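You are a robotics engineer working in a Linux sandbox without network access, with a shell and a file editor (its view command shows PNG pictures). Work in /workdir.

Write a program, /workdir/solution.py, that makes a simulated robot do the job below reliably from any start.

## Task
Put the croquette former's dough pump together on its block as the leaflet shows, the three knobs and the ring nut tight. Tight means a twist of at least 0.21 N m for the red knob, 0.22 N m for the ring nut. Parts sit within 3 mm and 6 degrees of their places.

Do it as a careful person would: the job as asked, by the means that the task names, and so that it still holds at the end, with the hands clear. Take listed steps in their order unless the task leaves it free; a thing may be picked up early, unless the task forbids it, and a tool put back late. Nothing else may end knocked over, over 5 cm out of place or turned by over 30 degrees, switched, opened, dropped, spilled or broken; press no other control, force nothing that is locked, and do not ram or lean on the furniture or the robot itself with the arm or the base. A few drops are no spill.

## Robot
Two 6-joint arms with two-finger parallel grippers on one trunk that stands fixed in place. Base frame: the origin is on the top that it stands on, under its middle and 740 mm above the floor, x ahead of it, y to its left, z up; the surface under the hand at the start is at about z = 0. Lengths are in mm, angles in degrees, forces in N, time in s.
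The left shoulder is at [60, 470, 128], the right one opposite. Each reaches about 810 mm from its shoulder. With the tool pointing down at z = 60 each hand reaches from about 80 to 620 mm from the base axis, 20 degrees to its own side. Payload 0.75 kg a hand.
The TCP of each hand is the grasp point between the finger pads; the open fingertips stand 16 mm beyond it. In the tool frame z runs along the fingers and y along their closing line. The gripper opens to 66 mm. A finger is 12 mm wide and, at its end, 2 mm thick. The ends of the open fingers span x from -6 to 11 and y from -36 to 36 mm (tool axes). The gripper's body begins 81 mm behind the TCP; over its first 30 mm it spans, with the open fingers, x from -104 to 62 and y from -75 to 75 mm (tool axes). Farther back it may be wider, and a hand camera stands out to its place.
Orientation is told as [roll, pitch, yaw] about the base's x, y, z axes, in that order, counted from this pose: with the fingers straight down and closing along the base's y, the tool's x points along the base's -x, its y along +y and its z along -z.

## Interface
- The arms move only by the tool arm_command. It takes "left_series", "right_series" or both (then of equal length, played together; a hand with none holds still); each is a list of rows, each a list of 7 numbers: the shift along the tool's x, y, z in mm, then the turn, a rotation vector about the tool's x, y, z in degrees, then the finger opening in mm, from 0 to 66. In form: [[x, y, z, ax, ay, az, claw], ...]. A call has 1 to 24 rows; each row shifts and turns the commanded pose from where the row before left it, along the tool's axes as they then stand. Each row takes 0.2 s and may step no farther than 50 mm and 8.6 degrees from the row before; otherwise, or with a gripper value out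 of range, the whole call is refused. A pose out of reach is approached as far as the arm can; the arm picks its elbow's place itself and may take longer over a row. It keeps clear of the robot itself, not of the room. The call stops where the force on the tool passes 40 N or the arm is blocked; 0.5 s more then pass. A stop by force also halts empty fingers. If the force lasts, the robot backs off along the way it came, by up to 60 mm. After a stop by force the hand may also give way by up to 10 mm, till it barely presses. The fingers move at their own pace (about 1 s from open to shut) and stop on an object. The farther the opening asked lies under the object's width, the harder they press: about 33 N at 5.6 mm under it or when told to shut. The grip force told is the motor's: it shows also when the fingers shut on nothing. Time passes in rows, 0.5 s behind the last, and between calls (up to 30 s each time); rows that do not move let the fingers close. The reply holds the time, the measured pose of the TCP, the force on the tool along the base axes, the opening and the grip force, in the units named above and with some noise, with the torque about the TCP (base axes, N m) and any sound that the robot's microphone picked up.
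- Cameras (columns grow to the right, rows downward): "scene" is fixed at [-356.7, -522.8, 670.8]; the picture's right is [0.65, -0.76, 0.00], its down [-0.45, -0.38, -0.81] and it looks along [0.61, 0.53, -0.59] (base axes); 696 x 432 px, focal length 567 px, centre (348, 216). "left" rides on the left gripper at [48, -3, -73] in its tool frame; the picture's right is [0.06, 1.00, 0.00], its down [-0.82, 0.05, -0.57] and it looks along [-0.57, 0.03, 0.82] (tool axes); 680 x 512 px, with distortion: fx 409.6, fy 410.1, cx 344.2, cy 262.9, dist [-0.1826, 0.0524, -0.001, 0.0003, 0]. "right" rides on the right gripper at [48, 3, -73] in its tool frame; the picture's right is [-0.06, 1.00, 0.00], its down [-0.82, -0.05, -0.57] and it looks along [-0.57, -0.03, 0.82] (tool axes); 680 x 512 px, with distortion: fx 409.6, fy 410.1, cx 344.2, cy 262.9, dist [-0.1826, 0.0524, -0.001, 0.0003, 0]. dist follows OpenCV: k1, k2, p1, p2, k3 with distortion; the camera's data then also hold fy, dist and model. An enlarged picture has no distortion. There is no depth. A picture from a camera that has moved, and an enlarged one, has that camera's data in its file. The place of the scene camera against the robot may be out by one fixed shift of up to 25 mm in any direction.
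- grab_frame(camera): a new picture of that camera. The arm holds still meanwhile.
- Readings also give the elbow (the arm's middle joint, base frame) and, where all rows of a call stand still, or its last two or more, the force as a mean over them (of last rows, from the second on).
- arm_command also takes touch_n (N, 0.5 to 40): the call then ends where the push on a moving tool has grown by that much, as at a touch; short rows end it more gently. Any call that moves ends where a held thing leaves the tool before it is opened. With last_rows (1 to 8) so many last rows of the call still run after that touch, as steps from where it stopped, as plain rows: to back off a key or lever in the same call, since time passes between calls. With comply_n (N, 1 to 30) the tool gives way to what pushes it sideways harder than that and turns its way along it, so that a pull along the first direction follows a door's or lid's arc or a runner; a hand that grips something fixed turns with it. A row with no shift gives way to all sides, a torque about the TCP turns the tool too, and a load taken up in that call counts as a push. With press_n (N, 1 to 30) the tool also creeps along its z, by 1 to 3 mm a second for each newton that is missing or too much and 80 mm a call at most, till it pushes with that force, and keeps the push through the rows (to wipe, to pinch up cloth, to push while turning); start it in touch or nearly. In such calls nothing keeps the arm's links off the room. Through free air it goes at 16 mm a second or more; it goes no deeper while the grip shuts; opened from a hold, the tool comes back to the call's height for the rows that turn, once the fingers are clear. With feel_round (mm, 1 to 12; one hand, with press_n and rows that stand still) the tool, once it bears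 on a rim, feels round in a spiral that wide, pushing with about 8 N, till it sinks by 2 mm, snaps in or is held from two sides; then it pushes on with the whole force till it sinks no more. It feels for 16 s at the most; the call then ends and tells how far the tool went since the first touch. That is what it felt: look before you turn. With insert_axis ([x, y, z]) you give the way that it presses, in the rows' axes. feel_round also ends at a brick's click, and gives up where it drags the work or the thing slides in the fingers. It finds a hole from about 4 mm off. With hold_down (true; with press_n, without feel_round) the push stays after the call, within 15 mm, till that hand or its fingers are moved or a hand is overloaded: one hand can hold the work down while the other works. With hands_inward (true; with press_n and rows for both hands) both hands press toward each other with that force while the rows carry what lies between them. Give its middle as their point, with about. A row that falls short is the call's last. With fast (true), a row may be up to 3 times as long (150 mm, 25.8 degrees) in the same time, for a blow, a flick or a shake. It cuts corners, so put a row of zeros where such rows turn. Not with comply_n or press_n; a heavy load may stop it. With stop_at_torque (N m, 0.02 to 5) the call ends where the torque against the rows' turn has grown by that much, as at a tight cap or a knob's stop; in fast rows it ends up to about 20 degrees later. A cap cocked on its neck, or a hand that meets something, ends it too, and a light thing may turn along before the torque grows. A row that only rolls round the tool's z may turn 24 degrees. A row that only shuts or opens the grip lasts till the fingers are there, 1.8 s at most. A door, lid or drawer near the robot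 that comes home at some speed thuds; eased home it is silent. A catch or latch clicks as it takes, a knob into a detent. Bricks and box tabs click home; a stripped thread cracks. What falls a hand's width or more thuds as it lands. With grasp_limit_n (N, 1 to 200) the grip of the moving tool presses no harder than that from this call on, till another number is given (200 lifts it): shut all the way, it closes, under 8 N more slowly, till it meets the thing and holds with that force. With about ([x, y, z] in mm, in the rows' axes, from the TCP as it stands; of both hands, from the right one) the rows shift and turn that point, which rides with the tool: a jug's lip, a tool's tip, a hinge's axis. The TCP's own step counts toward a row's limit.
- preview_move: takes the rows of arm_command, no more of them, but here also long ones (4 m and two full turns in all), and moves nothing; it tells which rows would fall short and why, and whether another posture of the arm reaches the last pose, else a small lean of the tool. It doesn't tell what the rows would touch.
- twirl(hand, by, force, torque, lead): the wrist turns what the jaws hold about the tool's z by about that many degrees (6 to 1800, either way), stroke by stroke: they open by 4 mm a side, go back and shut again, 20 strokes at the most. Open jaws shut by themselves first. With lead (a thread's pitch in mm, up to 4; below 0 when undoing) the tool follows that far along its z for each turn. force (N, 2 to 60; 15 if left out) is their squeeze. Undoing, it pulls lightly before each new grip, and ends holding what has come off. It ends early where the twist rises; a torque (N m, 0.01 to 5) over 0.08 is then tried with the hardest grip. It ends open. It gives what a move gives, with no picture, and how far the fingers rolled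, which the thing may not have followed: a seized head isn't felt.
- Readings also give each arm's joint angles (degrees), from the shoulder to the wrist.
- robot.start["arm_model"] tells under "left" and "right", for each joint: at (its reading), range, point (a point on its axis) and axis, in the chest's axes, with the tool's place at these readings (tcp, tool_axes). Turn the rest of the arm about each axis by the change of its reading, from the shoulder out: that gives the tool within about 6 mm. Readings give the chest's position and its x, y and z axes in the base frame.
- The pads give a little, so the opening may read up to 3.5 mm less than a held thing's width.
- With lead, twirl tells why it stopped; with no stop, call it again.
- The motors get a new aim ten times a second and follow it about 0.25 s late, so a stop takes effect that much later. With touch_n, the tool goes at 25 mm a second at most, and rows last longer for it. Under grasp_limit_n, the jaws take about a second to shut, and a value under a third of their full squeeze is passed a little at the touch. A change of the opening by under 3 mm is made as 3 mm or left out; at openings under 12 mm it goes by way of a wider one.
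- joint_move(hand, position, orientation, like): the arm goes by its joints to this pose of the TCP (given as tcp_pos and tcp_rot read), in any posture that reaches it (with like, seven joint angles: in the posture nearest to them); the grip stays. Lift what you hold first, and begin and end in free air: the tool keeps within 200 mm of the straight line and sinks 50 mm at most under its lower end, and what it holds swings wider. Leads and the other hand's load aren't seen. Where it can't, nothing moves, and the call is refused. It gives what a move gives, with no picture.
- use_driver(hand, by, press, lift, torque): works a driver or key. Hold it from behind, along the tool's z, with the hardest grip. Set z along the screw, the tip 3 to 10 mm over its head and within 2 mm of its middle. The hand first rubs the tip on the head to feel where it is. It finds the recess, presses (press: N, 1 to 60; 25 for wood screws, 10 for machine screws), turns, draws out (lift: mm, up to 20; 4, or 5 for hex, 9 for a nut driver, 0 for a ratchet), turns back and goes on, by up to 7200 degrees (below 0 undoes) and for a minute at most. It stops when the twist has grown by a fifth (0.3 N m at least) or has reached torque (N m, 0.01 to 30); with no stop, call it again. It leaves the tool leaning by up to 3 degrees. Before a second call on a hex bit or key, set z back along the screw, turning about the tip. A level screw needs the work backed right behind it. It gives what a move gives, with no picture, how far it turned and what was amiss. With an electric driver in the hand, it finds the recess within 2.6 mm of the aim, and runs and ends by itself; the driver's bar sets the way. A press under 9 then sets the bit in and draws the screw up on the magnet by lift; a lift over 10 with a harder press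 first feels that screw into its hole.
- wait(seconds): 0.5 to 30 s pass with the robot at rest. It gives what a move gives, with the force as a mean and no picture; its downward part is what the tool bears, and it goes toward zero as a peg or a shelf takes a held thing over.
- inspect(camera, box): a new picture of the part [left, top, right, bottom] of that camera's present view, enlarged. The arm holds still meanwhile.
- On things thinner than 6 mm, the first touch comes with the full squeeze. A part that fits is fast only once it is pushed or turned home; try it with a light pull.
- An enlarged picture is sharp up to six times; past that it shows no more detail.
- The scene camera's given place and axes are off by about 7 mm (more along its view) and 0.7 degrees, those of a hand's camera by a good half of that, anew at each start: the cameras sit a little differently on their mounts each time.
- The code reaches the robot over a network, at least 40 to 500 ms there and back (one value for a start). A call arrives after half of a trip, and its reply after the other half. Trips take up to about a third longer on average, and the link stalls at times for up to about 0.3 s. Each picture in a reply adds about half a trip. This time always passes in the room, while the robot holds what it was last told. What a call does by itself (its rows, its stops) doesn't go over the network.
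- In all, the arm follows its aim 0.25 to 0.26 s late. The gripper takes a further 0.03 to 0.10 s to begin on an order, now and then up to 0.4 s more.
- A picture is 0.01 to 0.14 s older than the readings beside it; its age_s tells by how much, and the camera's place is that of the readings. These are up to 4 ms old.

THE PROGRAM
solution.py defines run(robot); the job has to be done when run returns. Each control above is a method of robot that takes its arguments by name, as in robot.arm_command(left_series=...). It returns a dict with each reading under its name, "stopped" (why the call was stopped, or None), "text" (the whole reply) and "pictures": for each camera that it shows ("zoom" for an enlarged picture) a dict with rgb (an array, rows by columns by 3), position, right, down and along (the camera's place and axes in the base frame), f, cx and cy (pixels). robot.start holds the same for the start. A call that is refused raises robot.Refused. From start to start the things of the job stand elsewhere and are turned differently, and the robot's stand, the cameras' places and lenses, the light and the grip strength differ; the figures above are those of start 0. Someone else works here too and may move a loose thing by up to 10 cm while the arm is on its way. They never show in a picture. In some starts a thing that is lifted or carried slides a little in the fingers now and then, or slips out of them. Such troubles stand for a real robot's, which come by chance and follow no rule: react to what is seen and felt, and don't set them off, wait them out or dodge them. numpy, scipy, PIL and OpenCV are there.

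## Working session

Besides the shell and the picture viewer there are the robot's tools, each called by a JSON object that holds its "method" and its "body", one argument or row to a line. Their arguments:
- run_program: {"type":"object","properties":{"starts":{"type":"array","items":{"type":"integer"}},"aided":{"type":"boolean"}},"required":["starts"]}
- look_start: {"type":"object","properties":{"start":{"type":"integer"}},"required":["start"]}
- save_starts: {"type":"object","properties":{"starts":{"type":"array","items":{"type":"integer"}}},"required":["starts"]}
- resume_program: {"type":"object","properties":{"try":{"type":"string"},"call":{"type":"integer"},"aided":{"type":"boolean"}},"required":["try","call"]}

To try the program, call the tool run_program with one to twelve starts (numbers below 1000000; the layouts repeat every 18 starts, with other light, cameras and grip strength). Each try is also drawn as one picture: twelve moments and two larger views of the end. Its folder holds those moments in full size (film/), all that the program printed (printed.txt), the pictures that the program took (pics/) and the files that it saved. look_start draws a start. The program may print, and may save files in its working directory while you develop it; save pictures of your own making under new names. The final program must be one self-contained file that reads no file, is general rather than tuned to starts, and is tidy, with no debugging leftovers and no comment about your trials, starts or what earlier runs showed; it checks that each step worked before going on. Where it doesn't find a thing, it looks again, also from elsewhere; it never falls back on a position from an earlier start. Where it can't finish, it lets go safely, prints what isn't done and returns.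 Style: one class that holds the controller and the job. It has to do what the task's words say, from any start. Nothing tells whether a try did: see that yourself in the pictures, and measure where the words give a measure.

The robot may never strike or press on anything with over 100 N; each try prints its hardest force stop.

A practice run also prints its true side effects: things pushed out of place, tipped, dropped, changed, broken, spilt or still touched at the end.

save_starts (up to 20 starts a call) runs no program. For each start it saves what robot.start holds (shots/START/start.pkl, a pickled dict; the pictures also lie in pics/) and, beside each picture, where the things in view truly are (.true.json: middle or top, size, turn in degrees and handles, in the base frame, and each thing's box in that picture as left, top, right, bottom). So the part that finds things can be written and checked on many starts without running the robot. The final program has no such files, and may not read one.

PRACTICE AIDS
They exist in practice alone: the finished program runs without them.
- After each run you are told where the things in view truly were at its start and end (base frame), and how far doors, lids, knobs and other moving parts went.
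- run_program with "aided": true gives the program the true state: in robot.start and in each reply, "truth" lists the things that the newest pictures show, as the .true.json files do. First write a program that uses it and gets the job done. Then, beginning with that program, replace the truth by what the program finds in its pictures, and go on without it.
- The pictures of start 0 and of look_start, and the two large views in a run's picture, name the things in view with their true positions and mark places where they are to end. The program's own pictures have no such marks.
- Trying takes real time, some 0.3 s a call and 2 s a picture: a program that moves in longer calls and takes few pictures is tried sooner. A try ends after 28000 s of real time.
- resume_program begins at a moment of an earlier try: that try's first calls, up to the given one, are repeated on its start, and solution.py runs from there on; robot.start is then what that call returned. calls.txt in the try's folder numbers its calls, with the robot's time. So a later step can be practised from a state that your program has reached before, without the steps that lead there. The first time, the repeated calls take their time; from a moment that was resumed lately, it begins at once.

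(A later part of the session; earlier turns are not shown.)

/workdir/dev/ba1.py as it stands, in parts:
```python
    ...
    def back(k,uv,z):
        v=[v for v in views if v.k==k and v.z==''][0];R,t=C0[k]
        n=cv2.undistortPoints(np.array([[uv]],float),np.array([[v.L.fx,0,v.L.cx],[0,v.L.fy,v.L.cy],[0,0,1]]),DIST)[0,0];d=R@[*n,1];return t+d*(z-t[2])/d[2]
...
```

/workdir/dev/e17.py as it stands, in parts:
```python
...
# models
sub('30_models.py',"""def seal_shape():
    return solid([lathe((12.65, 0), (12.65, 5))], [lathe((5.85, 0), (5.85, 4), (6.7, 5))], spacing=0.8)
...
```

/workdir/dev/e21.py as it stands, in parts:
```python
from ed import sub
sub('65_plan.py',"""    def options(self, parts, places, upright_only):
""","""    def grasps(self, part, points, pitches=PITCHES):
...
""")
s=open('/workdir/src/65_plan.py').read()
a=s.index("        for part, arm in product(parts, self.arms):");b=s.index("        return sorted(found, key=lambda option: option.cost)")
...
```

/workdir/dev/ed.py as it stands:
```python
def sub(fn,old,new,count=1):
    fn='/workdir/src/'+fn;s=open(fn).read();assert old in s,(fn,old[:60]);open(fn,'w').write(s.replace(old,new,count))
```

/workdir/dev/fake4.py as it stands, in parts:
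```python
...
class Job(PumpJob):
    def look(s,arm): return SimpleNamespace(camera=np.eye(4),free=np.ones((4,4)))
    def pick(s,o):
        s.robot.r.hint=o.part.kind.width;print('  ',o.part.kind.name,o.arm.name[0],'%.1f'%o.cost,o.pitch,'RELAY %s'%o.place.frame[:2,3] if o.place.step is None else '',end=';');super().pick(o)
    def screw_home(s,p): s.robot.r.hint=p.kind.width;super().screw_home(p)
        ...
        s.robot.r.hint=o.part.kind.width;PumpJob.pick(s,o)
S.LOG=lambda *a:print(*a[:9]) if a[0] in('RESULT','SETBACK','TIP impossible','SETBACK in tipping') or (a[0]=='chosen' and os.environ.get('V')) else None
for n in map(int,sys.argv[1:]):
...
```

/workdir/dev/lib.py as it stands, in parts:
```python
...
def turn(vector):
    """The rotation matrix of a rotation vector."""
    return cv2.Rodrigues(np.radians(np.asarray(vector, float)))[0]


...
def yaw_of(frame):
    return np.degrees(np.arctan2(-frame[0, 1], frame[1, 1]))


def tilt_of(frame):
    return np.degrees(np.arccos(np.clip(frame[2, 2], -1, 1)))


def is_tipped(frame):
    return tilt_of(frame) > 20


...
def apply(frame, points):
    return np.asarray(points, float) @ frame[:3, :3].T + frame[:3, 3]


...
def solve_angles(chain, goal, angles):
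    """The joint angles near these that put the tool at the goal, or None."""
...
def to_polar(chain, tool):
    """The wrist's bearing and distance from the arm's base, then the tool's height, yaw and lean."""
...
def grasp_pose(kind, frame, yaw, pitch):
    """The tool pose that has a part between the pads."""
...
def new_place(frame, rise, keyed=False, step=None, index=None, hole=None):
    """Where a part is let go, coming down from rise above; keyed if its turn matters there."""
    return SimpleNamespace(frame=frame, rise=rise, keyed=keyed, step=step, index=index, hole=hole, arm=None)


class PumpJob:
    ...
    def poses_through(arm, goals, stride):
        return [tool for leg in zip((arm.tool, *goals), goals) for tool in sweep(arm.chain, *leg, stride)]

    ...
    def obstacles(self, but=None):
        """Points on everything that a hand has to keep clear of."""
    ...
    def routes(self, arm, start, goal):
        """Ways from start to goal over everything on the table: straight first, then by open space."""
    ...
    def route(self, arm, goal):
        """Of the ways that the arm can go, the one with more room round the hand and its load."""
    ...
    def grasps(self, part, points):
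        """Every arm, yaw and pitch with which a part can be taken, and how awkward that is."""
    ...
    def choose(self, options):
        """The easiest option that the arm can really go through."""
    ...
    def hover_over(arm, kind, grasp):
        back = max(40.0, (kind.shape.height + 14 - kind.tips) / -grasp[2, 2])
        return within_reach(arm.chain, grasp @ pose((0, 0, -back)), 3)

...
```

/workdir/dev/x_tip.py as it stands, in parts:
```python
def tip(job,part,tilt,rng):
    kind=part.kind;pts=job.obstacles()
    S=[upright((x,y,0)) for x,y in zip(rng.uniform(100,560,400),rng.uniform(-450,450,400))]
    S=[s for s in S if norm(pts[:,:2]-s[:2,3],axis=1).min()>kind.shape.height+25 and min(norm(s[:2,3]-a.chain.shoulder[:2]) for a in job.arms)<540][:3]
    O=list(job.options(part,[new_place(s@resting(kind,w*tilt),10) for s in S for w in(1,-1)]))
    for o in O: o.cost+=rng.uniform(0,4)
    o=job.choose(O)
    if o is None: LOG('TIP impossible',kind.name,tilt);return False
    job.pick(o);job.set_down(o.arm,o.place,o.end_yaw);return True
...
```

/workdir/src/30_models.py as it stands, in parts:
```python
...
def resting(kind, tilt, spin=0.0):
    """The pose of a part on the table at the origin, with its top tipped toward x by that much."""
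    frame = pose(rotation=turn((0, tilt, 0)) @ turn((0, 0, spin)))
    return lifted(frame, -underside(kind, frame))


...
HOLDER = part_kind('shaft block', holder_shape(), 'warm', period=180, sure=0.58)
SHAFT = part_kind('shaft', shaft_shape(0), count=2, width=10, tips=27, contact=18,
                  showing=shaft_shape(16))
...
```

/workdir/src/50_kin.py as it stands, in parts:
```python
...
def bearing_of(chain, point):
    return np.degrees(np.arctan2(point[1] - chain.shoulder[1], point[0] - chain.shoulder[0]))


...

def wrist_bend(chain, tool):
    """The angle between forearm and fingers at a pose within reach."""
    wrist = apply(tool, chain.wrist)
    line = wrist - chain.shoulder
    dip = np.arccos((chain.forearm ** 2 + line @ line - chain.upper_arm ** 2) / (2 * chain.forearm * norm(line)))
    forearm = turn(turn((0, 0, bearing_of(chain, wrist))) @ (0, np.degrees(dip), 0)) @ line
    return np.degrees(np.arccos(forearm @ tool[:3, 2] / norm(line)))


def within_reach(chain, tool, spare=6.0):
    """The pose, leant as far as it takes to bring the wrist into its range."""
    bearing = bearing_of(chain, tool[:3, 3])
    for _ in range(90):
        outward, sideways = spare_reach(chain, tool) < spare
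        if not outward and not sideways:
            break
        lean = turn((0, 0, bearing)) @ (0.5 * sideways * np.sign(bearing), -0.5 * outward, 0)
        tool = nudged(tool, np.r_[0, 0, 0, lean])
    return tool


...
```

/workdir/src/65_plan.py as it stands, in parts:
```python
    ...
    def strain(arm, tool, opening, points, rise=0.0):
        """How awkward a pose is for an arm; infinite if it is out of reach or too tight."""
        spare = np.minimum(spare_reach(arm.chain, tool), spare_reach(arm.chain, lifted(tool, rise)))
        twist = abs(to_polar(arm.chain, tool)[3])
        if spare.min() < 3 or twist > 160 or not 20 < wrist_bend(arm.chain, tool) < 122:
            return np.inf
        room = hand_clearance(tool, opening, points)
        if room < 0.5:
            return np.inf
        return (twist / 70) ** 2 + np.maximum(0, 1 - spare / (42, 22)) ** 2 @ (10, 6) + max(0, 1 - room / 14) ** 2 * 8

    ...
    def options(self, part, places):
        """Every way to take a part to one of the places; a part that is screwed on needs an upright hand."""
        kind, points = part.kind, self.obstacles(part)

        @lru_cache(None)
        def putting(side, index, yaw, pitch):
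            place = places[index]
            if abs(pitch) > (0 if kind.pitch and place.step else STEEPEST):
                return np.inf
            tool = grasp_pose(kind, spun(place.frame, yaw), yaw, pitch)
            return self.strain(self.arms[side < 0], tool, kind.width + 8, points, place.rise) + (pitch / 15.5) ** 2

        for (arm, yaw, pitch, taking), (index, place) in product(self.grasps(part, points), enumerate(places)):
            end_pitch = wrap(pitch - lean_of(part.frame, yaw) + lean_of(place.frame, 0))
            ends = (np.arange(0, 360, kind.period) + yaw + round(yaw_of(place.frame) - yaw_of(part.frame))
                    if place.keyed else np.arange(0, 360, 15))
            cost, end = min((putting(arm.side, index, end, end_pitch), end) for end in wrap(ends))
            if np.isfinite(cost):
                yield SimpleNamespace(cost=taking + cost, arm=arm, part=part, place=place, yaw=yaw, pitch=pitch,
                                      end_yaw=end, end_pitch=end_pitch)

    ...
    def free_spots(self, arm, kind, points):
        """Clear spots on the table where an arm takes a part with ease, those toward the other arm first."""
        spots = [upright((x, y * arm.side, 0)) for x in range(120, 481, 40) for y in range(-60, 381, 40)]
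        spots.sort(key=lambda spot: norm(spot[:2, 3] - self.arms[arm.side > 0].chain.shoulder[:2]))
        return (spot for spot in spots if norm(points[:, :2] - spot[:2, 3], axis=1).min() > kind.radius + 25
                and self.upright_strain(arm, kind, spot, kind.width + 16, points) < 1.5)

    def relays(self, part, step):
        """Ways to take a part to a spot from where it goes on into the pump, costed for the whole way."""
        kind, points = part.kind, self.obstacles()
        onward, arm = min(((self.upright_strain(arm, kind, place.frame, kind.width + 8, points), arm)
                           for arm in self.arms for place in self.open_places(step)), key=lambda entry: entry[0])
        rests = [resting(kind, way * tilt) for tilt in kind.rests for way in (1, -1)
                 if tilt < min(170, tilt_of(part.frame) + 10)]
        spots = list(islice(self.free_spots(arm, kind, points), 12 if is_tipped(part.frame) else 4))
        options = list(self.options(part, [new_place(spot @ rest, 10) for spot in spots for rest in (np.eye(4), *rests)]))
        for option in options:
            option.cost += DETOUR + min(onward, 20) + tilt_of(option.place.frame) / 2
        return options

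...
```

```bash
cd /workdir/dev && python3 - <<'E'
from ed import sub
s=open('/workdir/src/50_kin.py').read()
a=s.index('def wrist_bend');b=s.index('def within_reach')
s=s[:a]+'''def wrist_is_easy(chain, tool):
    """Whether the fingers point well below the line of the forearm, without being bent too far back."""
    wrist = apply(tool, chain.wrist)
    line, unswing = wrist - chain.shoulder, turn((0, 0, -bearing_of(chain, wrist)))
    cosine = (chain.forearm ** 2 + line @ line - chain.upper_arm ** 2) / (2 * chain.forearm * norm(line))
    rise = np.arcsin(line[2] / norm(line)) - np.arccos(np.clip(cosine, -1, 1))
    along, _, up = turn((0, np.degrees(rise), 0)) @ unswing @ tool[:3, 2]
    return up < -0.2 and along > -0.53


'''+s[b:]
open('/workdir/src/50_kin.py','w').write(s)
sub('65_plan.py',"not 20 < wrist_bend(arm.chain, tool) < 122:","not wrist_is_easy(arm.chain, tool):")
sub('65_plan.py',"""            ends = (np.arange(0, 360, kind.period) + yaw + round(yaw_of(place.frame) - yaw_of(part.frame))
                    if place.keyed else np.arange(0, 360, 15))
""","""            if place.keyed:
                ends = np.arange(0, 360, kind.period) + yaw + round(yaw_of(place.frame) - yaw_of(part.frame))
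            elif is_tipped(place.frame):
                ends = bearing_of(arm.chain, place.frame[:3, 3]) + np.array([-90, 90])
            else:
                ends = np.arange(0, 360, 15)
""")
sub('65_plan.py','''        """Every way to take a part to one of the places; a part that is screwed on needs an upright hand."""''','''        """Every way to take a part to one of the places.

        A part that is screwed on needs an upright hand. One that is laid on its side is laid across
        the arm's reach, where the wrist can lean both ways to stand it up.
        """''')
s=open('fake4.py').read()
s=s.replace("S.LOG=lambda *a:print(*a[:9])","S.LOG=lambda *a:print(*a[:9],[f.name for f in traceback.extract_tb(a[1].__traceback__)][1:] if isinstance(a[1],Setback) else '')")
open('fake4.py','w').write(s)
E
cd .. && bash dev/mk.sh dev/x_tip.py && cd dev && (python3 fake4.py 0 1 2 3 > /tmp/f0.txt 2>&1 &) ; python3 fake4.py 4 5 6 7 > /tmp/f1.txt 2>&1; sleep 20; cat /tmp/f0.txt /tmp/f1.txt | grep -v "ok [123] *$"
```

```text
start 0 (307, 50) []:
TIP impossible gear 180 
TIP impossible knob 90 
TIP impossible knob 90 
RESULT ring nut [90, 180] ok 4 
   t 735 cpu 22
start 1 (307, 50) []:
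SETBACK no hand can get at the gear ['fit_part', 'plan']
SETBACK no hand can get at the gear ['fit_part', 'plan']
SETBACK no hand can get at the gear ['fit_part', 'plan']
SETBACK no hand can get at the gear ['fit_part', 'plan']
SETBACK no hand can get at the gear ['fit_part', 'plan']
SETBACK no hand can get at the gear ['fit_part', 'plan']
RESULT gear [90, 126] FAILED 6 
SETBACK no hand can get at the knob ['fit_part', 'plan']
SETBACK no hand can get at the knob ['fit_part', 'plan']
SETBACK no hand can get at the knob ['fit_part', 'plan']
SETBACK no hand can get at the knob ['fit_part', 'plan']
SETBACK no hand can get at the knob ['fit_part', 'plan']
SETBACK no hand can get at the knob ['fit_part', 'plan']
RESULT knob [90, 180] FAILED 6 
TIP impossible filling tube 101 
RESULT ring nut [90, 180] ok 4 
   t 771 cpu 30
start 2 (307, 3) []:
TIP impossible gear 180 
TIP impossible knob 90 
SETBACK no hand can get at the knob ['fit_part', 'plan']
SETBACK no hand can get at the knob ['fit_part', 'plan']
SETBACK no hand can get at the knob ['fit_part', 'plan']
SETBACK no hand can get at the knob ['fit_part', 'plan']
SETBACK no hand can get at the knob ['fit_part', 'plan']
SETBACK no hand can get at the knob ['fit_part', 'plan']
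RESULT knob [90, 180] FAILED 6 
TIP impossible nozzle 48 
   t 543 cpu 24
start 3 (257, 50) []:
TIP impossible knob 180 
TIP impossible filling tube 101 
   t 713 cpu 25
start 4 (307, 3) []:
TIP impossible gear 180 
RESULT knob [90, 180] ok 5 
TIP impossible ring nut 90 
   t 850 cpu 27
start 5 (307, 3) []:
RESULT gear [90, 180] ok 4 
TIP impossible knob 180 
TIP impossible filling tube 101 
TIP impossible nozzle 108 
   t 781 cpu 27
start 6 (257, 0) []:
TIP impossible gear 90 
RESULT knob [90, 180] ok 4 
RESULT ring nut [90, 180] ok 4 
   t 884 cpu 28
start 7 (257, 50) []:
TIP impossible knob 180 
RESULT ring nut [90, 180] ok 4 
   t 884 cpu 29
```

```bash
cd /workdir/dev && python3 - <<'E'
s=open('fake4.py').read()
s=s.replace("    def pick(s,o):\n        s.robot.r.hint=o.part.kind.width;PumpJob","""    def choose(s,O):
        r=super().choose(O)
        if r is None and os.environ.get('W'):
            print('  NONE of',len(O))
            for o in sorted(O,key=lambda o:o.cost)[:120:30]:
                a,k=o.arm,o.part.kind;g=grasp_pose(k,o.part.frame,o.yaw,o.pitch);p=grasp_pose(k,o.place.frame,o.end_yaw,o.end_pitch);way=s.route(a,s.hover_over(a,k,g));G=[*way,g,*next(s.routes(a,g,p))]
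                ang=a.angles+a.offsets;why=None;P=s.poses_through(a,G,60)
                for i,t in enumerate(P):
                    ang=solve_angles(a.chain,t,ang)
                    if ang is None or (ang<a.chain.limits[:,0]+2).any() or (ang>a.chain.limits[:,1]-2).any(): why=(i,len(P),ang,to_polar(a.chain,t));break
                print('   ',a.name,'%.0f'%o.cost,o.pitch,o.end_pitch,to_polar(a.chain,g).round(),to_polar(a.chain,p).round(),why)
            if not O: print('   grasps',[(a.name[0],round(y),p) for a,y,p,c in s.grasps(s.lastpart,s.obstacles(s.lastpart))][:12],s.lastpart.frame[:3,3],tilt_of(s.lastpart.frame))
        return r
    def options(s,part,places):
        s.lastpart=part;return super().options(part,places)
    def pick(s,o):
        s.robot.r.hint=o.part.kind.width;PumpJob""")
open('fake4.py','w').write(s)
E
(W=1 python3 fake4.py 1 > /tmp/f0.txt 2>&1 &) ; W=1 python3 fake4.py 2 > /tmp/f1.txt 2>&1; sleep 10; cat /tmp/f0.txt /tmp/f1.txt | grep -v "ok [123] *$" | awk '!s[$0]++' | cut -c1-260
```

```text
start 1 (307, 50) []:
  NONE of 0
   grasps [('r', 98, 0), ('r', -82, 0), ('r', 98, -7), ('r', -82, -7), ('r', 98, 7), ('r', -82, 7), ('r', 98, -14), ('r', -82, -14), ('r', 98, 14), ('r', -82, 14), ('r', 98, -21), ('r', -82, -21)] [ 510.79 -404.35   27.95] 126.0
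SETBACK no hand can get at the gear ['fit_part', 'plan']
RESULT gear [90, 126] FAILED 6 
   grasps [('l', -180, 0), ('l', -165, 0), ('l', -150, 0), ('l', -135, 0), ('l', -120, 0), ('l', -105, 0), ('l', -90, 0), ('l', -75, 0), ('l', -60, 0), ('l', -45, 0), ('l', -30, 0), ('l', -15, 0)] [244.7  392.21  23.  ] 180.0
SETBACK no hand can get at the knob ['fit_part', 'plan']
RESULT knob [90, 180] FAILED 6 
   grasps [('r', -180, 0), ('r', -120, 0), ('r', -105, 0), ('r', -75, 0), ('r', -60, 0), ('r', -45, 0), ('r', -30, 0), ('r', -15, 0), ('r', 105, 0), ('r', 120, 0), ('r', 135, 0), ('r', 150, 0)] [ 482. -227.    0.] 8.537736462515939e-07
TIP impossible filling tube 101 
RESULT ring nut [90, 180] ok 4 
   t 771 cpu 27
start 2 (307, 3) []:
   grasps [('r', -33, 0), ('r', 147, 0), ('r', -33, -7), ('r', 147, -7), ('r', -33, 7), ('r', 147, 7), ('r', -33, -14), ('r', 147, -14), ('r', -33, 14), ('r', 147, 14), ('r', -33, -21), ('r', 147, -21)] [ 149.8  -333.9    22.92] 90.0
TIP impossible gear 180 
   grasps [('l', -150, 0), ('l', -135, 0), ('l', -120, 0), ('l', -105, 0), ('l', -90, 0), ('l', -75, 0), ('l', -60, 0), ('l', -45, 0), ('l', -30, 0), ('l', -15, 0), ('l', 0, 0), ('l', 15, 0)] [360. 454.   0.] 0.0
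TIP impossible knob 90 
   grasps [('l', -180, 0), ('l', -165, 0), ('l', -150, 0), ('l', -135, 0), ('l', -120, 0), ('l', -105, 0), ('l', -90, 0), ('l', -75, 0), ('l', -60, 0), ('l', -45, 0), ('l', -30, 0), ('l', -15, 0)] [339.66 187.66  23.  ] 180.0
   grasps [('r', -180, 0), ('r', -120, 0), ('r', -105, 0), ('r', -75, 0), ('r', -60, 0), ('r', -45, 0), ('r', -30, 0), ('r', 105, 0), ('r', 120, 0), ('r', 135, 0), ('r', 150, 0), ('r', -75, -7)] [ 554. -181.    0.] 0.0
TIP impossible nozzle 48 
   t 543 cpu 20
```

```bash
cd /workdir/dev && python3 - <<'E'
from ed import sub
s=open('/workdir/src/65_plan.py').read()
a=s.index("        rests = [resting(kind, way");b=s.index('        for option in options:\n            option.cost +=')
s=s[:a]+'''        if is_tipped(part.frame):
            rests = [resting(kind, way * tilt) for tilt in kind.rests for way in (1, -1)
                     if tilt < min(170, tilt_of(part.frame) + 10)]
            spots = [spot @ rest for arm in self.arms for spot in islice(self.free_spots(arm, kind, points), 0, None, 2)
                     for rest in (np.eye(4), *rests)]
        else:
            spots = islice(self.free_spots(arm, kind, points), 4)
        options = list(self.options(part, [new_place(spot, 10) for spot in spots]))
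'''+s[b:]
open('/workdir/src/65_plan.py','w').write(s)
sub('30_models.py',"count=2, width=10","count=2, rests=(90,), width=10")
s=open('x_tip.py').read()
s=s.replace("<540][:3]","<540][:12]").replace("uniform(0,4)","uniform(0,8)")
open('x_tip.py','w').write(s)
E
cd .. && bash dev/mk.sh dev/x_tip.py && cd dev && (python3 fake4.py 0 1 2 3 8 10 > /tmp/f0.txt 2>&1 &) ; python3 fake4.py 4 5 6 7 11 12 > /tmp/f1.txt 2>&1; sleep 20; cat /tmp/f0.txt /tmp/f1.txt | grep -v "ok [123] *$" | uniq -c
```

```text
      1 start 0 (307, 50) []:
      1 RESULT gear [90, 180] ok 6 
      1 TIP impossible knob 180 
      1 RESULT ring nut [90, 180] ok 5 
      1    t 993 cpu 44
      1 start 1 (307, 50) []:
      1 RESULT knob [90, 180] ok 4 
      1    t 910 cpu 42
      1 start 2 (307, 3) []:
      1 TIP impossible knob 180 
      1 TIP impossible nozzle 108 
      1    t 775 cpu 44
      1 start 3 (257, 50) []:
      1 TIP impossible gear 180 
      1    t 758 cpu 42
      1 start 8 (307, 3) []:
      1    t 876 cpu 45
      1 start 10 (307, 3) []:
      1 RESULT knob [90, 180] ok 4 
      1 TIP impossible ring nut 90 
      1    t 915 cpu 59
      1 start 4 (307, 3) []:
      1 RESULT knob [90, 180] ok 4 
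      1 TIP impossible nozzle 108 
      1 RESULT ring nut [90, 180] ok 4 
      1    t 925 cpu 43
      1 start 5 (307, 3) []:
      1 TIP impossible knob 180 
      1    t 846 cpu 38
      1 start 6 (257, 0) []:
      1 RESULT ring nut [90, 180] ok 5 
      1    t 968 cpu 52
      1 start 7 (257, 50) []:
      1 TIP impossible gear 180 
      3 SETBACK the right arm cannot get there ['fit_part', 'set_down', 'put', 'travel', 'move']
      1 RESULT gear [90, 180] ok 5 
      1    t 946 cpu 54
      1 start 11 (307, 3) []:
      1 TIP impossible knob 180 
      1 TIP impossible filling tube 101 
      1 RESULT ring nut [90, 180] ok 4 
      1    t 761 cpu 42
      1 start 12 (257, 0) []:
      1 RESULT ring nut [90, 180] ok 4 
      1    t 972 cpu 58
```

```bash
cd /workdir && ls && wc -l src/*.py && cat dev/mk.sh && ls runs | tail -5
```

```text
__pycache__
dev
pics
runs
shots
solution.py
src
src_v20
src_v23
start0
view
   17 src/00_head.py
   83 src/10_geom.py
  104 src/20_shapes.py
  156 src/30_models.py
  145 src/40_vision.py
  165 src/45_find.py
  173 src/50_kin.py
   26 src/55_misc.py
  255 src/60_arm.py
  102 src/62_where.py
  183 src/65_plan.py
  245 src/70_hand.py
   84 src/80_job.py
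    4 src/90_run.py
 1742 total
#!/bin/bash
cd /workdir; cat src/[0-9]*.py dev/hooks.py dev/dbg.py > dev/lib.py
if [ -n "$1" ]; then cat src/[0-9]*.py dev/hooks.py "$@" > solution.py; python3 -m py_compile solution.py; fi
021_start53
021_start6
021_start9
022_start0
023_start0
```

```bash
cd /workdir && cat src/00_head.py src/10_geom.py src/20_shapes.py src/30_models.py
```

```text
"""Puts the croquette former's dough pump together with two arms and their hand cameras.

Lengths are in mm and angles in degrees. A pose is a 4 x 4 matrix. The motors' readings are
only roughly where the hands are, so each arm is calibrated against the pump block, and every
grasp and insertion is aimed by fitting edge models of the parts to a fresh picture.
"""
from collections import namedtuple
from functools import lru_cache, partial
from itertools import islice, product
from types import SimpleNamespace

import cv2
import numpy as np
from numpy.linalg import inv, norm
from scipy.optimize import least_squares
from scipy.spatial.transform import Rotation


# ---------------------------------------------------------------- poses

FINGERS_DOWN = np.diag([-1.0, 1.0, -1.0])


def pose(position=(0, 0, 0), rotation=np.eye(3)):
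    matrix = np.eye(4)
    matrix[:3, :3], matrix[:3, 3] = rotation, position
    return matrix


def turn(vector):
    """The rotation matrix of a rotation vector."""
    return cv2.Rodrigues(np.radians(np.asarray(vector, float)))[0]


def turn_of(rotation):
    """The rotation vector of a rotation matrix."""
    return Rotation.from_matrix(rotation[:3, :3]).as_rotvec(degrees=True)


def upright(position, yaw=0.0):
    return pose(position, turn((0, 0, yaw)))


def hand_pose(position, yaw, pitch=0.0):
    """A tool pose with the fingers down; the hand camera looks toward the yaw."""
    return pose(position, turn((0, 0, yaw)) @ turn((0, pitch, 0)) @ FINGERS_DOWN)


def yaw_of(frame):
    return np.degrees(np.arctan2(-frame[0, 1], frame[1, 1]))


def tilt_of(frame):
    return np.degrees(np.arccos(np.clip(frame[2, 2], -1, 1)))


def is_tipped(frame):
    return tilt_of(frame) > 20


def lean_of(frame, yaw):
    """How far a tipped frame's z axis leans over toward the yaw, in whole degrees."""
    ahead, _, up = turn((0, 0, -yaw)) @ frame[:3, 2]
    return round(np.degrees(np.arctan2(ahead, up))) if is_tipped(frame) else 0


def wrap(angle, period=360.0):
    return (angle + period / 2) % period - period / 2


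def whole(angle, period):
    """The nearest multiple of a period, if there is one."""
    return angle - wrap(angle, period) if period else angle


def apply(frame, points):
    return np.asarray(points, float) @ frame[:3, :3].T + frame[:3, 3]


def nudged(frame, step):
    """The frame shifted by step[:3] and turned about its origin by step[3:], in outer axes."""
    return pose(frame[:3, 3] + step[:3], turn(step[3:]) @ frame[:3, :3])


def step_between(start, end):
    return np.r_[end[:3, 3] - start[:3, 3], turn_of(end[:3, :3] @ start[:3, :3].T)]


def lifted(frame, height):
    return pose(frame[:3, 3] + (0, 0, height), frame[:3, :3])



def spun(frame, angle):
    return nudged(frame, np.r_[0, 0, 0, 0, 0, angle])


def levelled(frame, rest):
    """The frame with the height and the tilt of another."""
    return spun(pose((*frame[:2, 3], rest[2, 3]), rest[:3, :3]), yaw_of(frame) - yaw_of(rest))

# ---------------------------------------------------------------- shapes

CELL = 0.25


def circle(radius, centre=(0, 0), corners=48):
    angle = np.arange(corners) * 2 * np.pi / corners
    return np.c_[np.cos(angle), np.sin(angle)] * radius + centre


def lobed(radius, depth, lobes):
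    points = circle(1.0, corners=12 * lobes)
    return points * (radius - depth * np.cos(np.arange(12 * lobes) * np.pi / 6))[:, None]


def rectangle(x0, x1, y0, y1):
    return np.array([(x0, y0), (x1, y0), (x1, y1), (x0, y1)], float)


def hull(*outlines):
    return cv2.convexHull(np.vstack(outlines).astype(np.float32))[:, 0].astype(float)


def ring(outline, z):
    return np.c_[outline, np.full(len(outline), float(z))]


def prism(outline, *heights):
    return [ring(outline, z) for z in heights]


def lathe(*profile, centre=(0, 0)):
    return [ring(circle(radius, centre), z) for radius, z in profile]


def along_lines(starts, ends, spacing):
    """Evenly spaced points on a chain of straight lines, each with the line's direction."""
    lengths = norm(ends - starts, axis=1) + 1e-9
    reached = np.cumsum(lengths)
    count = max(2, int(round(reached[-1] / spacing)))
    at = (np.arange(count) + 0.5) * reached[-1] / count
    line = np.searchsorted(reached, at)
    direction = (ends - starts)[line] / lengths[line, None]
    return np.c_[ends[line] - direction * (reached[line] - at)[:, None], direction]


def solid(bodies, holes=(), extras=(), hollows=(), spacing=1.5, plain=()):
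    """An edge model from stacks of rings: bodies, holes cut from above, extras on top, hollows below.

    The rings of a stack rise; its rims are edges, apart from those listed in plain.
    """
    stacks = [*bodies, *holes, *extras, *hollows]
    corners = np.vstack([r for stack in stacks for r in stack])
    origin = corners[:, :2].min(0) - 2
    size = ((corners[:, :2].max(0) + 2 - origin) / CELL).astype(int)

    def layer(stack, blank, order):
        heights = np.full(size, blank, np.float32)
        levels = [low + (high - low) * part for low, high in zip(stack, stack[1:])
                  for part in np.linspace(0, 1, 9)]
        for level in levels[::order]:
            cells = np.round((level[:, 1::-1] - origin[::-1]) / CELL * 16).astype(np.int32)
            cv2.fillPoly(heights, [cells], float(level[0, 2]), shift=4)
        return heights

    top = np.min([np.max([layer(stack, 0, 1) for stack in bodies], 0),
                  *(layer(stack, 1e3, -1) for stack in holes)], 0)
    top = np.max([top, *(layer(stack, 0, 1) for stack in extras)], 0)
    bottom = np.max([np.min([layer(stack, 1e3, -1) for stack in bodies], 0),
                     *(layer(stack, 0, 1) for stack in hollows)], 0)
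    rims = np.vstack([along_lines(r, np.roll(r, -1, 0), spacing) for stack in stacks
                      for r in stack if not any(r is other for other in plain)])
    shape = SimpleNamespace(origin=origin, spacing=spacing, corners=corners, height=corners[:, 2].max(),
                            relief=np.dstack([cv2.dilate(bottom, None), cv2.erode(top, None)]),
                            walls=[w for stack in (*bodies, *extras) for w in zip(stack, stack[1:])])
    across = np.c_[rims[:, 4], -rims[:, 3], np.zeros(len(rims))]
    sides = [relief_at(shape, rims[:, :3] + side * across) for side in (-0.8, 0.8)]
    shape.rims = rims[np.abs(sides[0] - sides[1]).max(1) > 0.2]
    return shape


def relief_at(shape, points):
    """The heights of a shape's underside and top at these points."""
    cell = np.round((points[..., :2] - shape.origin) / CELL).astype(int)
    cell = np.clip(cell, 0, np.array(shape.relief.shape[:2]) - 1)
    return shape.relief[cell[..., 0], cell[..., 1]]


def edges_seen(shape, eye):
    """The rims and outlines of a shape that an eye in its frame sees: points and directions."""
    edges = [shape.rims]
    for low, high in shape.walls:
        normal = np.cross(np.roll(low, -1, 0) - low, high - low)
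        facing = np.einsum('ij,ij->i', normal, eye - low) > 0
        if high[0, 2] - low[0, 2] > 2 * shape.spacing:
            edges += [along_lines(low[i:i + 1], high[i:i + 1], shape.spacing)
                      for i in np.flatnonzero(facing != np.roll(facing, 1))]
    edges = np.vstack(edges)
    ray = eye - edges[:, :3]
    ray /= norm(ray, axis=1)[:, None]
    path = edges[:, None, :3] + ray[:, None] * np.arange(1.0, 1.6 * max(shape.height, 24), 0.7)[:, None]
    bottom, top = np.moveaxis(relief_at(shape, path), 2, 0)
    return edges[((path[..., 2] >= top) | (path[..., 2] <= bottom)).all(1)]

# ---------------------------------------------------------------- the pump, in its block's frame

BORES = np.array([(0, -20.5), (0, 20.5)])
STUDS = np.array([(50.0, 0.0), (-48.0, 68.0), (-48.0, -68.0)])
INLET, OUTLET = np.array([-48.0, 0.0]), np.array([38.0, -75.0])
POCKET_Z, BLOCK_Z, STUD_Z, OUTLET_Z = 20.0, 38.0, 55.0, 64.0
PUMP_OUTLINE = hull(*(circle(17, stud) for stud in STUDS), [(-74.1, 0), (21.5, 49.4), (21.5, -49.4)])
HOLDER_HOLES = np.array([(-30.0, 0.0, 4.0), (30.0, 0.0, 4.0)])
FULL_GRIP = 200


def block_shape():
    plate = prism(rectangle(-83.7, 75.9, -104.7, 104.7), 0, 3.2)
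    body = prism(PUMP_OUTLINE, 3.2, BLOCK_Z)
    lug = prism(hull(circle(21, OUTLET), [(0, -55.6), (34, -31)]), 3.2, BLOCK_Z)
    pockets = [prism(circle(25.8, bore), POCKET_Z, BLOCK_Z) for bore in BORES]
    pockets.append(prism(rectangle(-54.2, 32, -6.15, 6.15), POCKET_Z, BLOCK_Z))
    bores = [prism(circle(5.25, bore), 4, POCKET_Z) for bore in BORES]
    studs = [lathe((4, BLOCK_Z), (4, STUD_Z - 1), (3, STUD_Z), centre=stud) for stud in STUDS]
    outlet = lathe((18.65, BLOCK_Z), (18.65, OUTLET_Z), centre=OUTLET)
    mouth = lathe((13.4, OUTLET_Z - 18), (13.4, OUTLET_Z - 1), (14.4, OUTLET_Z), centre=OUTLET)
    plain = [stack[0] for stack in (plate, body, lug, mouth, *pockets, *bores, *studs)]
    return solid([plate, body, lug, outlet], [*pockets, *bores, mouth], studs, spacing=2.0,
                 plain=plain + [mouth[1], *(stud[1] for stud in studs)])


def holder_shape():
    return solid([prism(rectangle(-55, 55, -22.5, 22.5), 0, 20)], spacing=2.0)


def shaft_shape(sunk):
    foot = [(5, sunk)] if sunk else [(3.7, 0), (5, 1.3)]
    return solid([lathe(*foot, (5, 45.7), (3.7, 47))], spacing=0.7)


def gear_shape():
    def teeth(shrink):
        flank = [(14.45, 3.6 - shrink), (19.7, 3.2 - shrink), (24.25 - shrink, 1.35 - shrink / 2)]
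        tooth = np.array([*((x, -y) for x, y in flank), *flank[::-1], (13.75, 5.7)])
        return np.vstack([tooth @ turn((0, 0, 45 * k + 22.5))[:2, :2].T for k in range(8)])

    wheel = [ring(teeth(0), 0), ring(teeth(0), 16), ring(teeth(1), 17.5)]
    return solid([wheel, lathe((11, 17.5), (11, 32))], [lathe((5.4, 0), (5.4, 31), (6.4, 32))], spacing=1.0)


def cover_shape():
    holes = [*(circle(11.8, bore) for bore in BORES), *(circle(4.7, stud) for stud in STUDS)]
    holes = [prism(hole - INLET, 0, 8) for hole in holes] + [lathe((11.9, 0), (11.9, 34))]
    return solid([prism(PUMP_OUTLINE - INLET, 0, 8), lathe((13.9, 8), (13.9, 34))], holes, spacing=2.0,
                 plain=[hole[0] for hole in holes])


def knob_shape():
    head = [ring(lobed(radius, 1.1, 6), z) for radius, z in ((14.75, 10.5), (14.75, 21.3), (13.4, 23))]
    return solid([lathe((8, 0), (8, 10.5)), head], hollows=[lathe((4, 0), (4, 12))], spacing=1.0)


def tube_shape(sunk):
    pipe = lathe((4.95, max(5, sunk)), (4.95, 46.6), (3.7, 48))
    if sunk:
        return solid([pipe], [lathe((3.3, sunk), (3.3, 48))], spacing=0.8, plain=pipe[:1])
    return solid([lathe((12.9, 0), (12.9, 5)), pipe], [lathe((3.3, 0), (3.3, 48))], spacing=1.0)


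def seal_shape(squash=(1, 1, 1)):
    wall, hole = lathe((12.65, 0), (12.65, 5)), lathe((5.85, 1), (5.85, 4), (6.7, 5))
    return solid([[rim * squash for rim in wall]], [[rim * squash for rim in hole]], spacing=0.8)


def nozzle_shape():
    return solid([lathe((12.8, 0), (12.8, 6)), lathe((18.1, 6), (18.1, 9)),
                  lathe((12.1, 9), (12.1, 25.8), (9.6, 36))], [lathe((7, 0), (7, 36))], spacing=1.0)


def nut_shape():
    return solid([lathe((23.55, 0), (23.55, 15), (22.6, 16))], [lathe((12.9, 12), (12.9, 16))],
                 hollows=[lathe((19, 0), (19, 12))], spacing=1.2)


def leaflet_face(across, height):
    """Points on the leaning leaflet, in a frame at the middle of its foot with x away from the reader."""
    across, height = np.broadcast_arrays(across, height)
    return np.stack([0.5 * height, across, height], -1).reshape(-1, 3)


def part_kind(name, shape, colour=None, count=1, period=0, sure=0.47, rests=(), width=0.0, tips=0.0,
              contact=0.0, squeeze=FULL_GRIP, pitch=0.0, turns=0, tight=0.0, showing=None, held=None):
    """What there is to know of a kind of part.

    It looks the same after a turn by period, counts as found from a score of sure on, and may
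    come to lie at the tilts in rests when it falls. The fingers take it where it is width wide,
    with their tips that high over its foot and contact of their length on it. A threaded part has
    a pitch, runs down in about so many turns and is tight from that twist on. showing is what can
    be seen of it when it stands in a bore, held its shape between the fingers.
    """
    return SimpleNamespace(name=name, shape=shape, colour=colour, count=count, period=period, sure=sure,
                           rests=rests, width=width, tips=tips, contact=contact, squeeze=squeeze,
                           pitch=pitch, turns=turns, tight=tight, showing=showing or shape,
                           held=held or shape, off_centre=0.0 if pitch else 2.5,
                           radius=norm(shape.corners[:, :2], axis=1).max())


def new_part(kind, frame, hole=None):
    """A part in the room: hole is its place in the shaft block, home its place in the pump."""
    return SimpleNamespace(kind=kind, frame=frame, hole=hole, grip=None, origin=None, home=None,
                           tried=[], turned=0.0, done=False)


def underside(kind, frame):
    return apply(frame, kind.shape.corners)[:, 2].min()


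def resting(kind, tilt, spin=0.0):
    """The pose of a part on the table at the origin, with its top tipped toward x by that much."""
    frame = pose(rotation=turn((0, tilt, 0)) @ turn((0, 0, spin)))
    return lifted(frame, -underside(kind, frame))


def rests_of(kind, tilt):
    """The poses at the origin, as far as they look different, in which a part rests at a tilt."""
    yaws = np.arange(0, 360, 8) if tilt % 180 else np.arange(0, kind.period or 1, 280 / kind.radius)
    spins = {0, kind.period / 2} if tilt % 180 else {0}
    return [spun(resting(kind, tilt, spin), yaw) for spin in spins for yaw in yaws]


BLOCK = block_shape()
LYING_SHAFT = solid([prism(rectangle(0, 47, -5, 5), 0, 5)], [prism(rectangle(0, 47, -2, 2), 4, 5)])
HOLDER = part_kind('shaft block', holder_shape(), 'warm', period=180, sure=0.58)
SHAFT = part_kind('shaft', shaft_shape(0), count=2, rests=(90,), width=10, tips=27, contact=18,
                  showing=shaft_shape(16))
GEAR = part_kind('gear', gear_shape(), 'white', 2, period=45, rests=(90, 126, 180), width=22, tips=20,
                 contact=12)
COVER = part_kind('cover', cover_shape(), period=360, sure=0.58, width=28, tips=12, contact=20)
KNOB = part_kind('knob', knob_shape(), 'red', 3, period=60, rests=(59, 90, 180), width=30, tips=8,
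                 contact=16, pitch=1.25, turns=6, tight=0.21)
TUBE = part_kind('filling tube', tube_shape(0), 'warm', rests=(101,), width=10, tips=27, contact=18,
                 showing=tube_shape(18))
SEAL = part_kind('seal', seal_shape(), 'blue', width=25, tips=0.5, contact=4, squeeze=6,
                 held=seal_shape((1.02, 0.93, 1)))
NOZZLE = part_kind('nozzle', nozzle_shape(), 'white', rests=(48, 108, 180), width=24, tips=14, contact=12)
NUT = part_kind('ring nut', nut_shape(), 'warm', sure=0.58, rests=(90, 180), width=48, tips=3, contact=12,
                pitch=2.0, turns=3, tight=0.22)
ON_TABLE = (HOLDER, GEAR, COVER, KNOB, TUBE, SEAL, NOZZLE, NUT)

# The leaflet's steps: the part, where it goes, and the heights of its foot where it first meets
# the pump, where the fingers let it go and where it ends.
Step = namedtuple('Step', 'kind spots entry release final')
STEPS = (Step(SHAFT, BORES, POCKET_Z, 4.0, 4.0),
         Step(GEAR, BORES, 51.0, POCKET_Z, POCKET_Z),
         Step(COVER, [INLET], STUD_Z, BLOCK_Z, BLOCK_Z),
         Step(KNOB, STUDS, STUD_Z, 53.5, 46.0),
         Step(TUBE, [OUTLET], OUTLET_Z, 46.0, 46.0),
         Step(SEAL, [OUTLET], 94.0, 65.0, 52.0),
         Step(NOZZLE, [OUTLET], 94.0, 57.0, 57.0),
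         Step(NUT, [OUTLET], 94.0, 62.4, 56.0))
```

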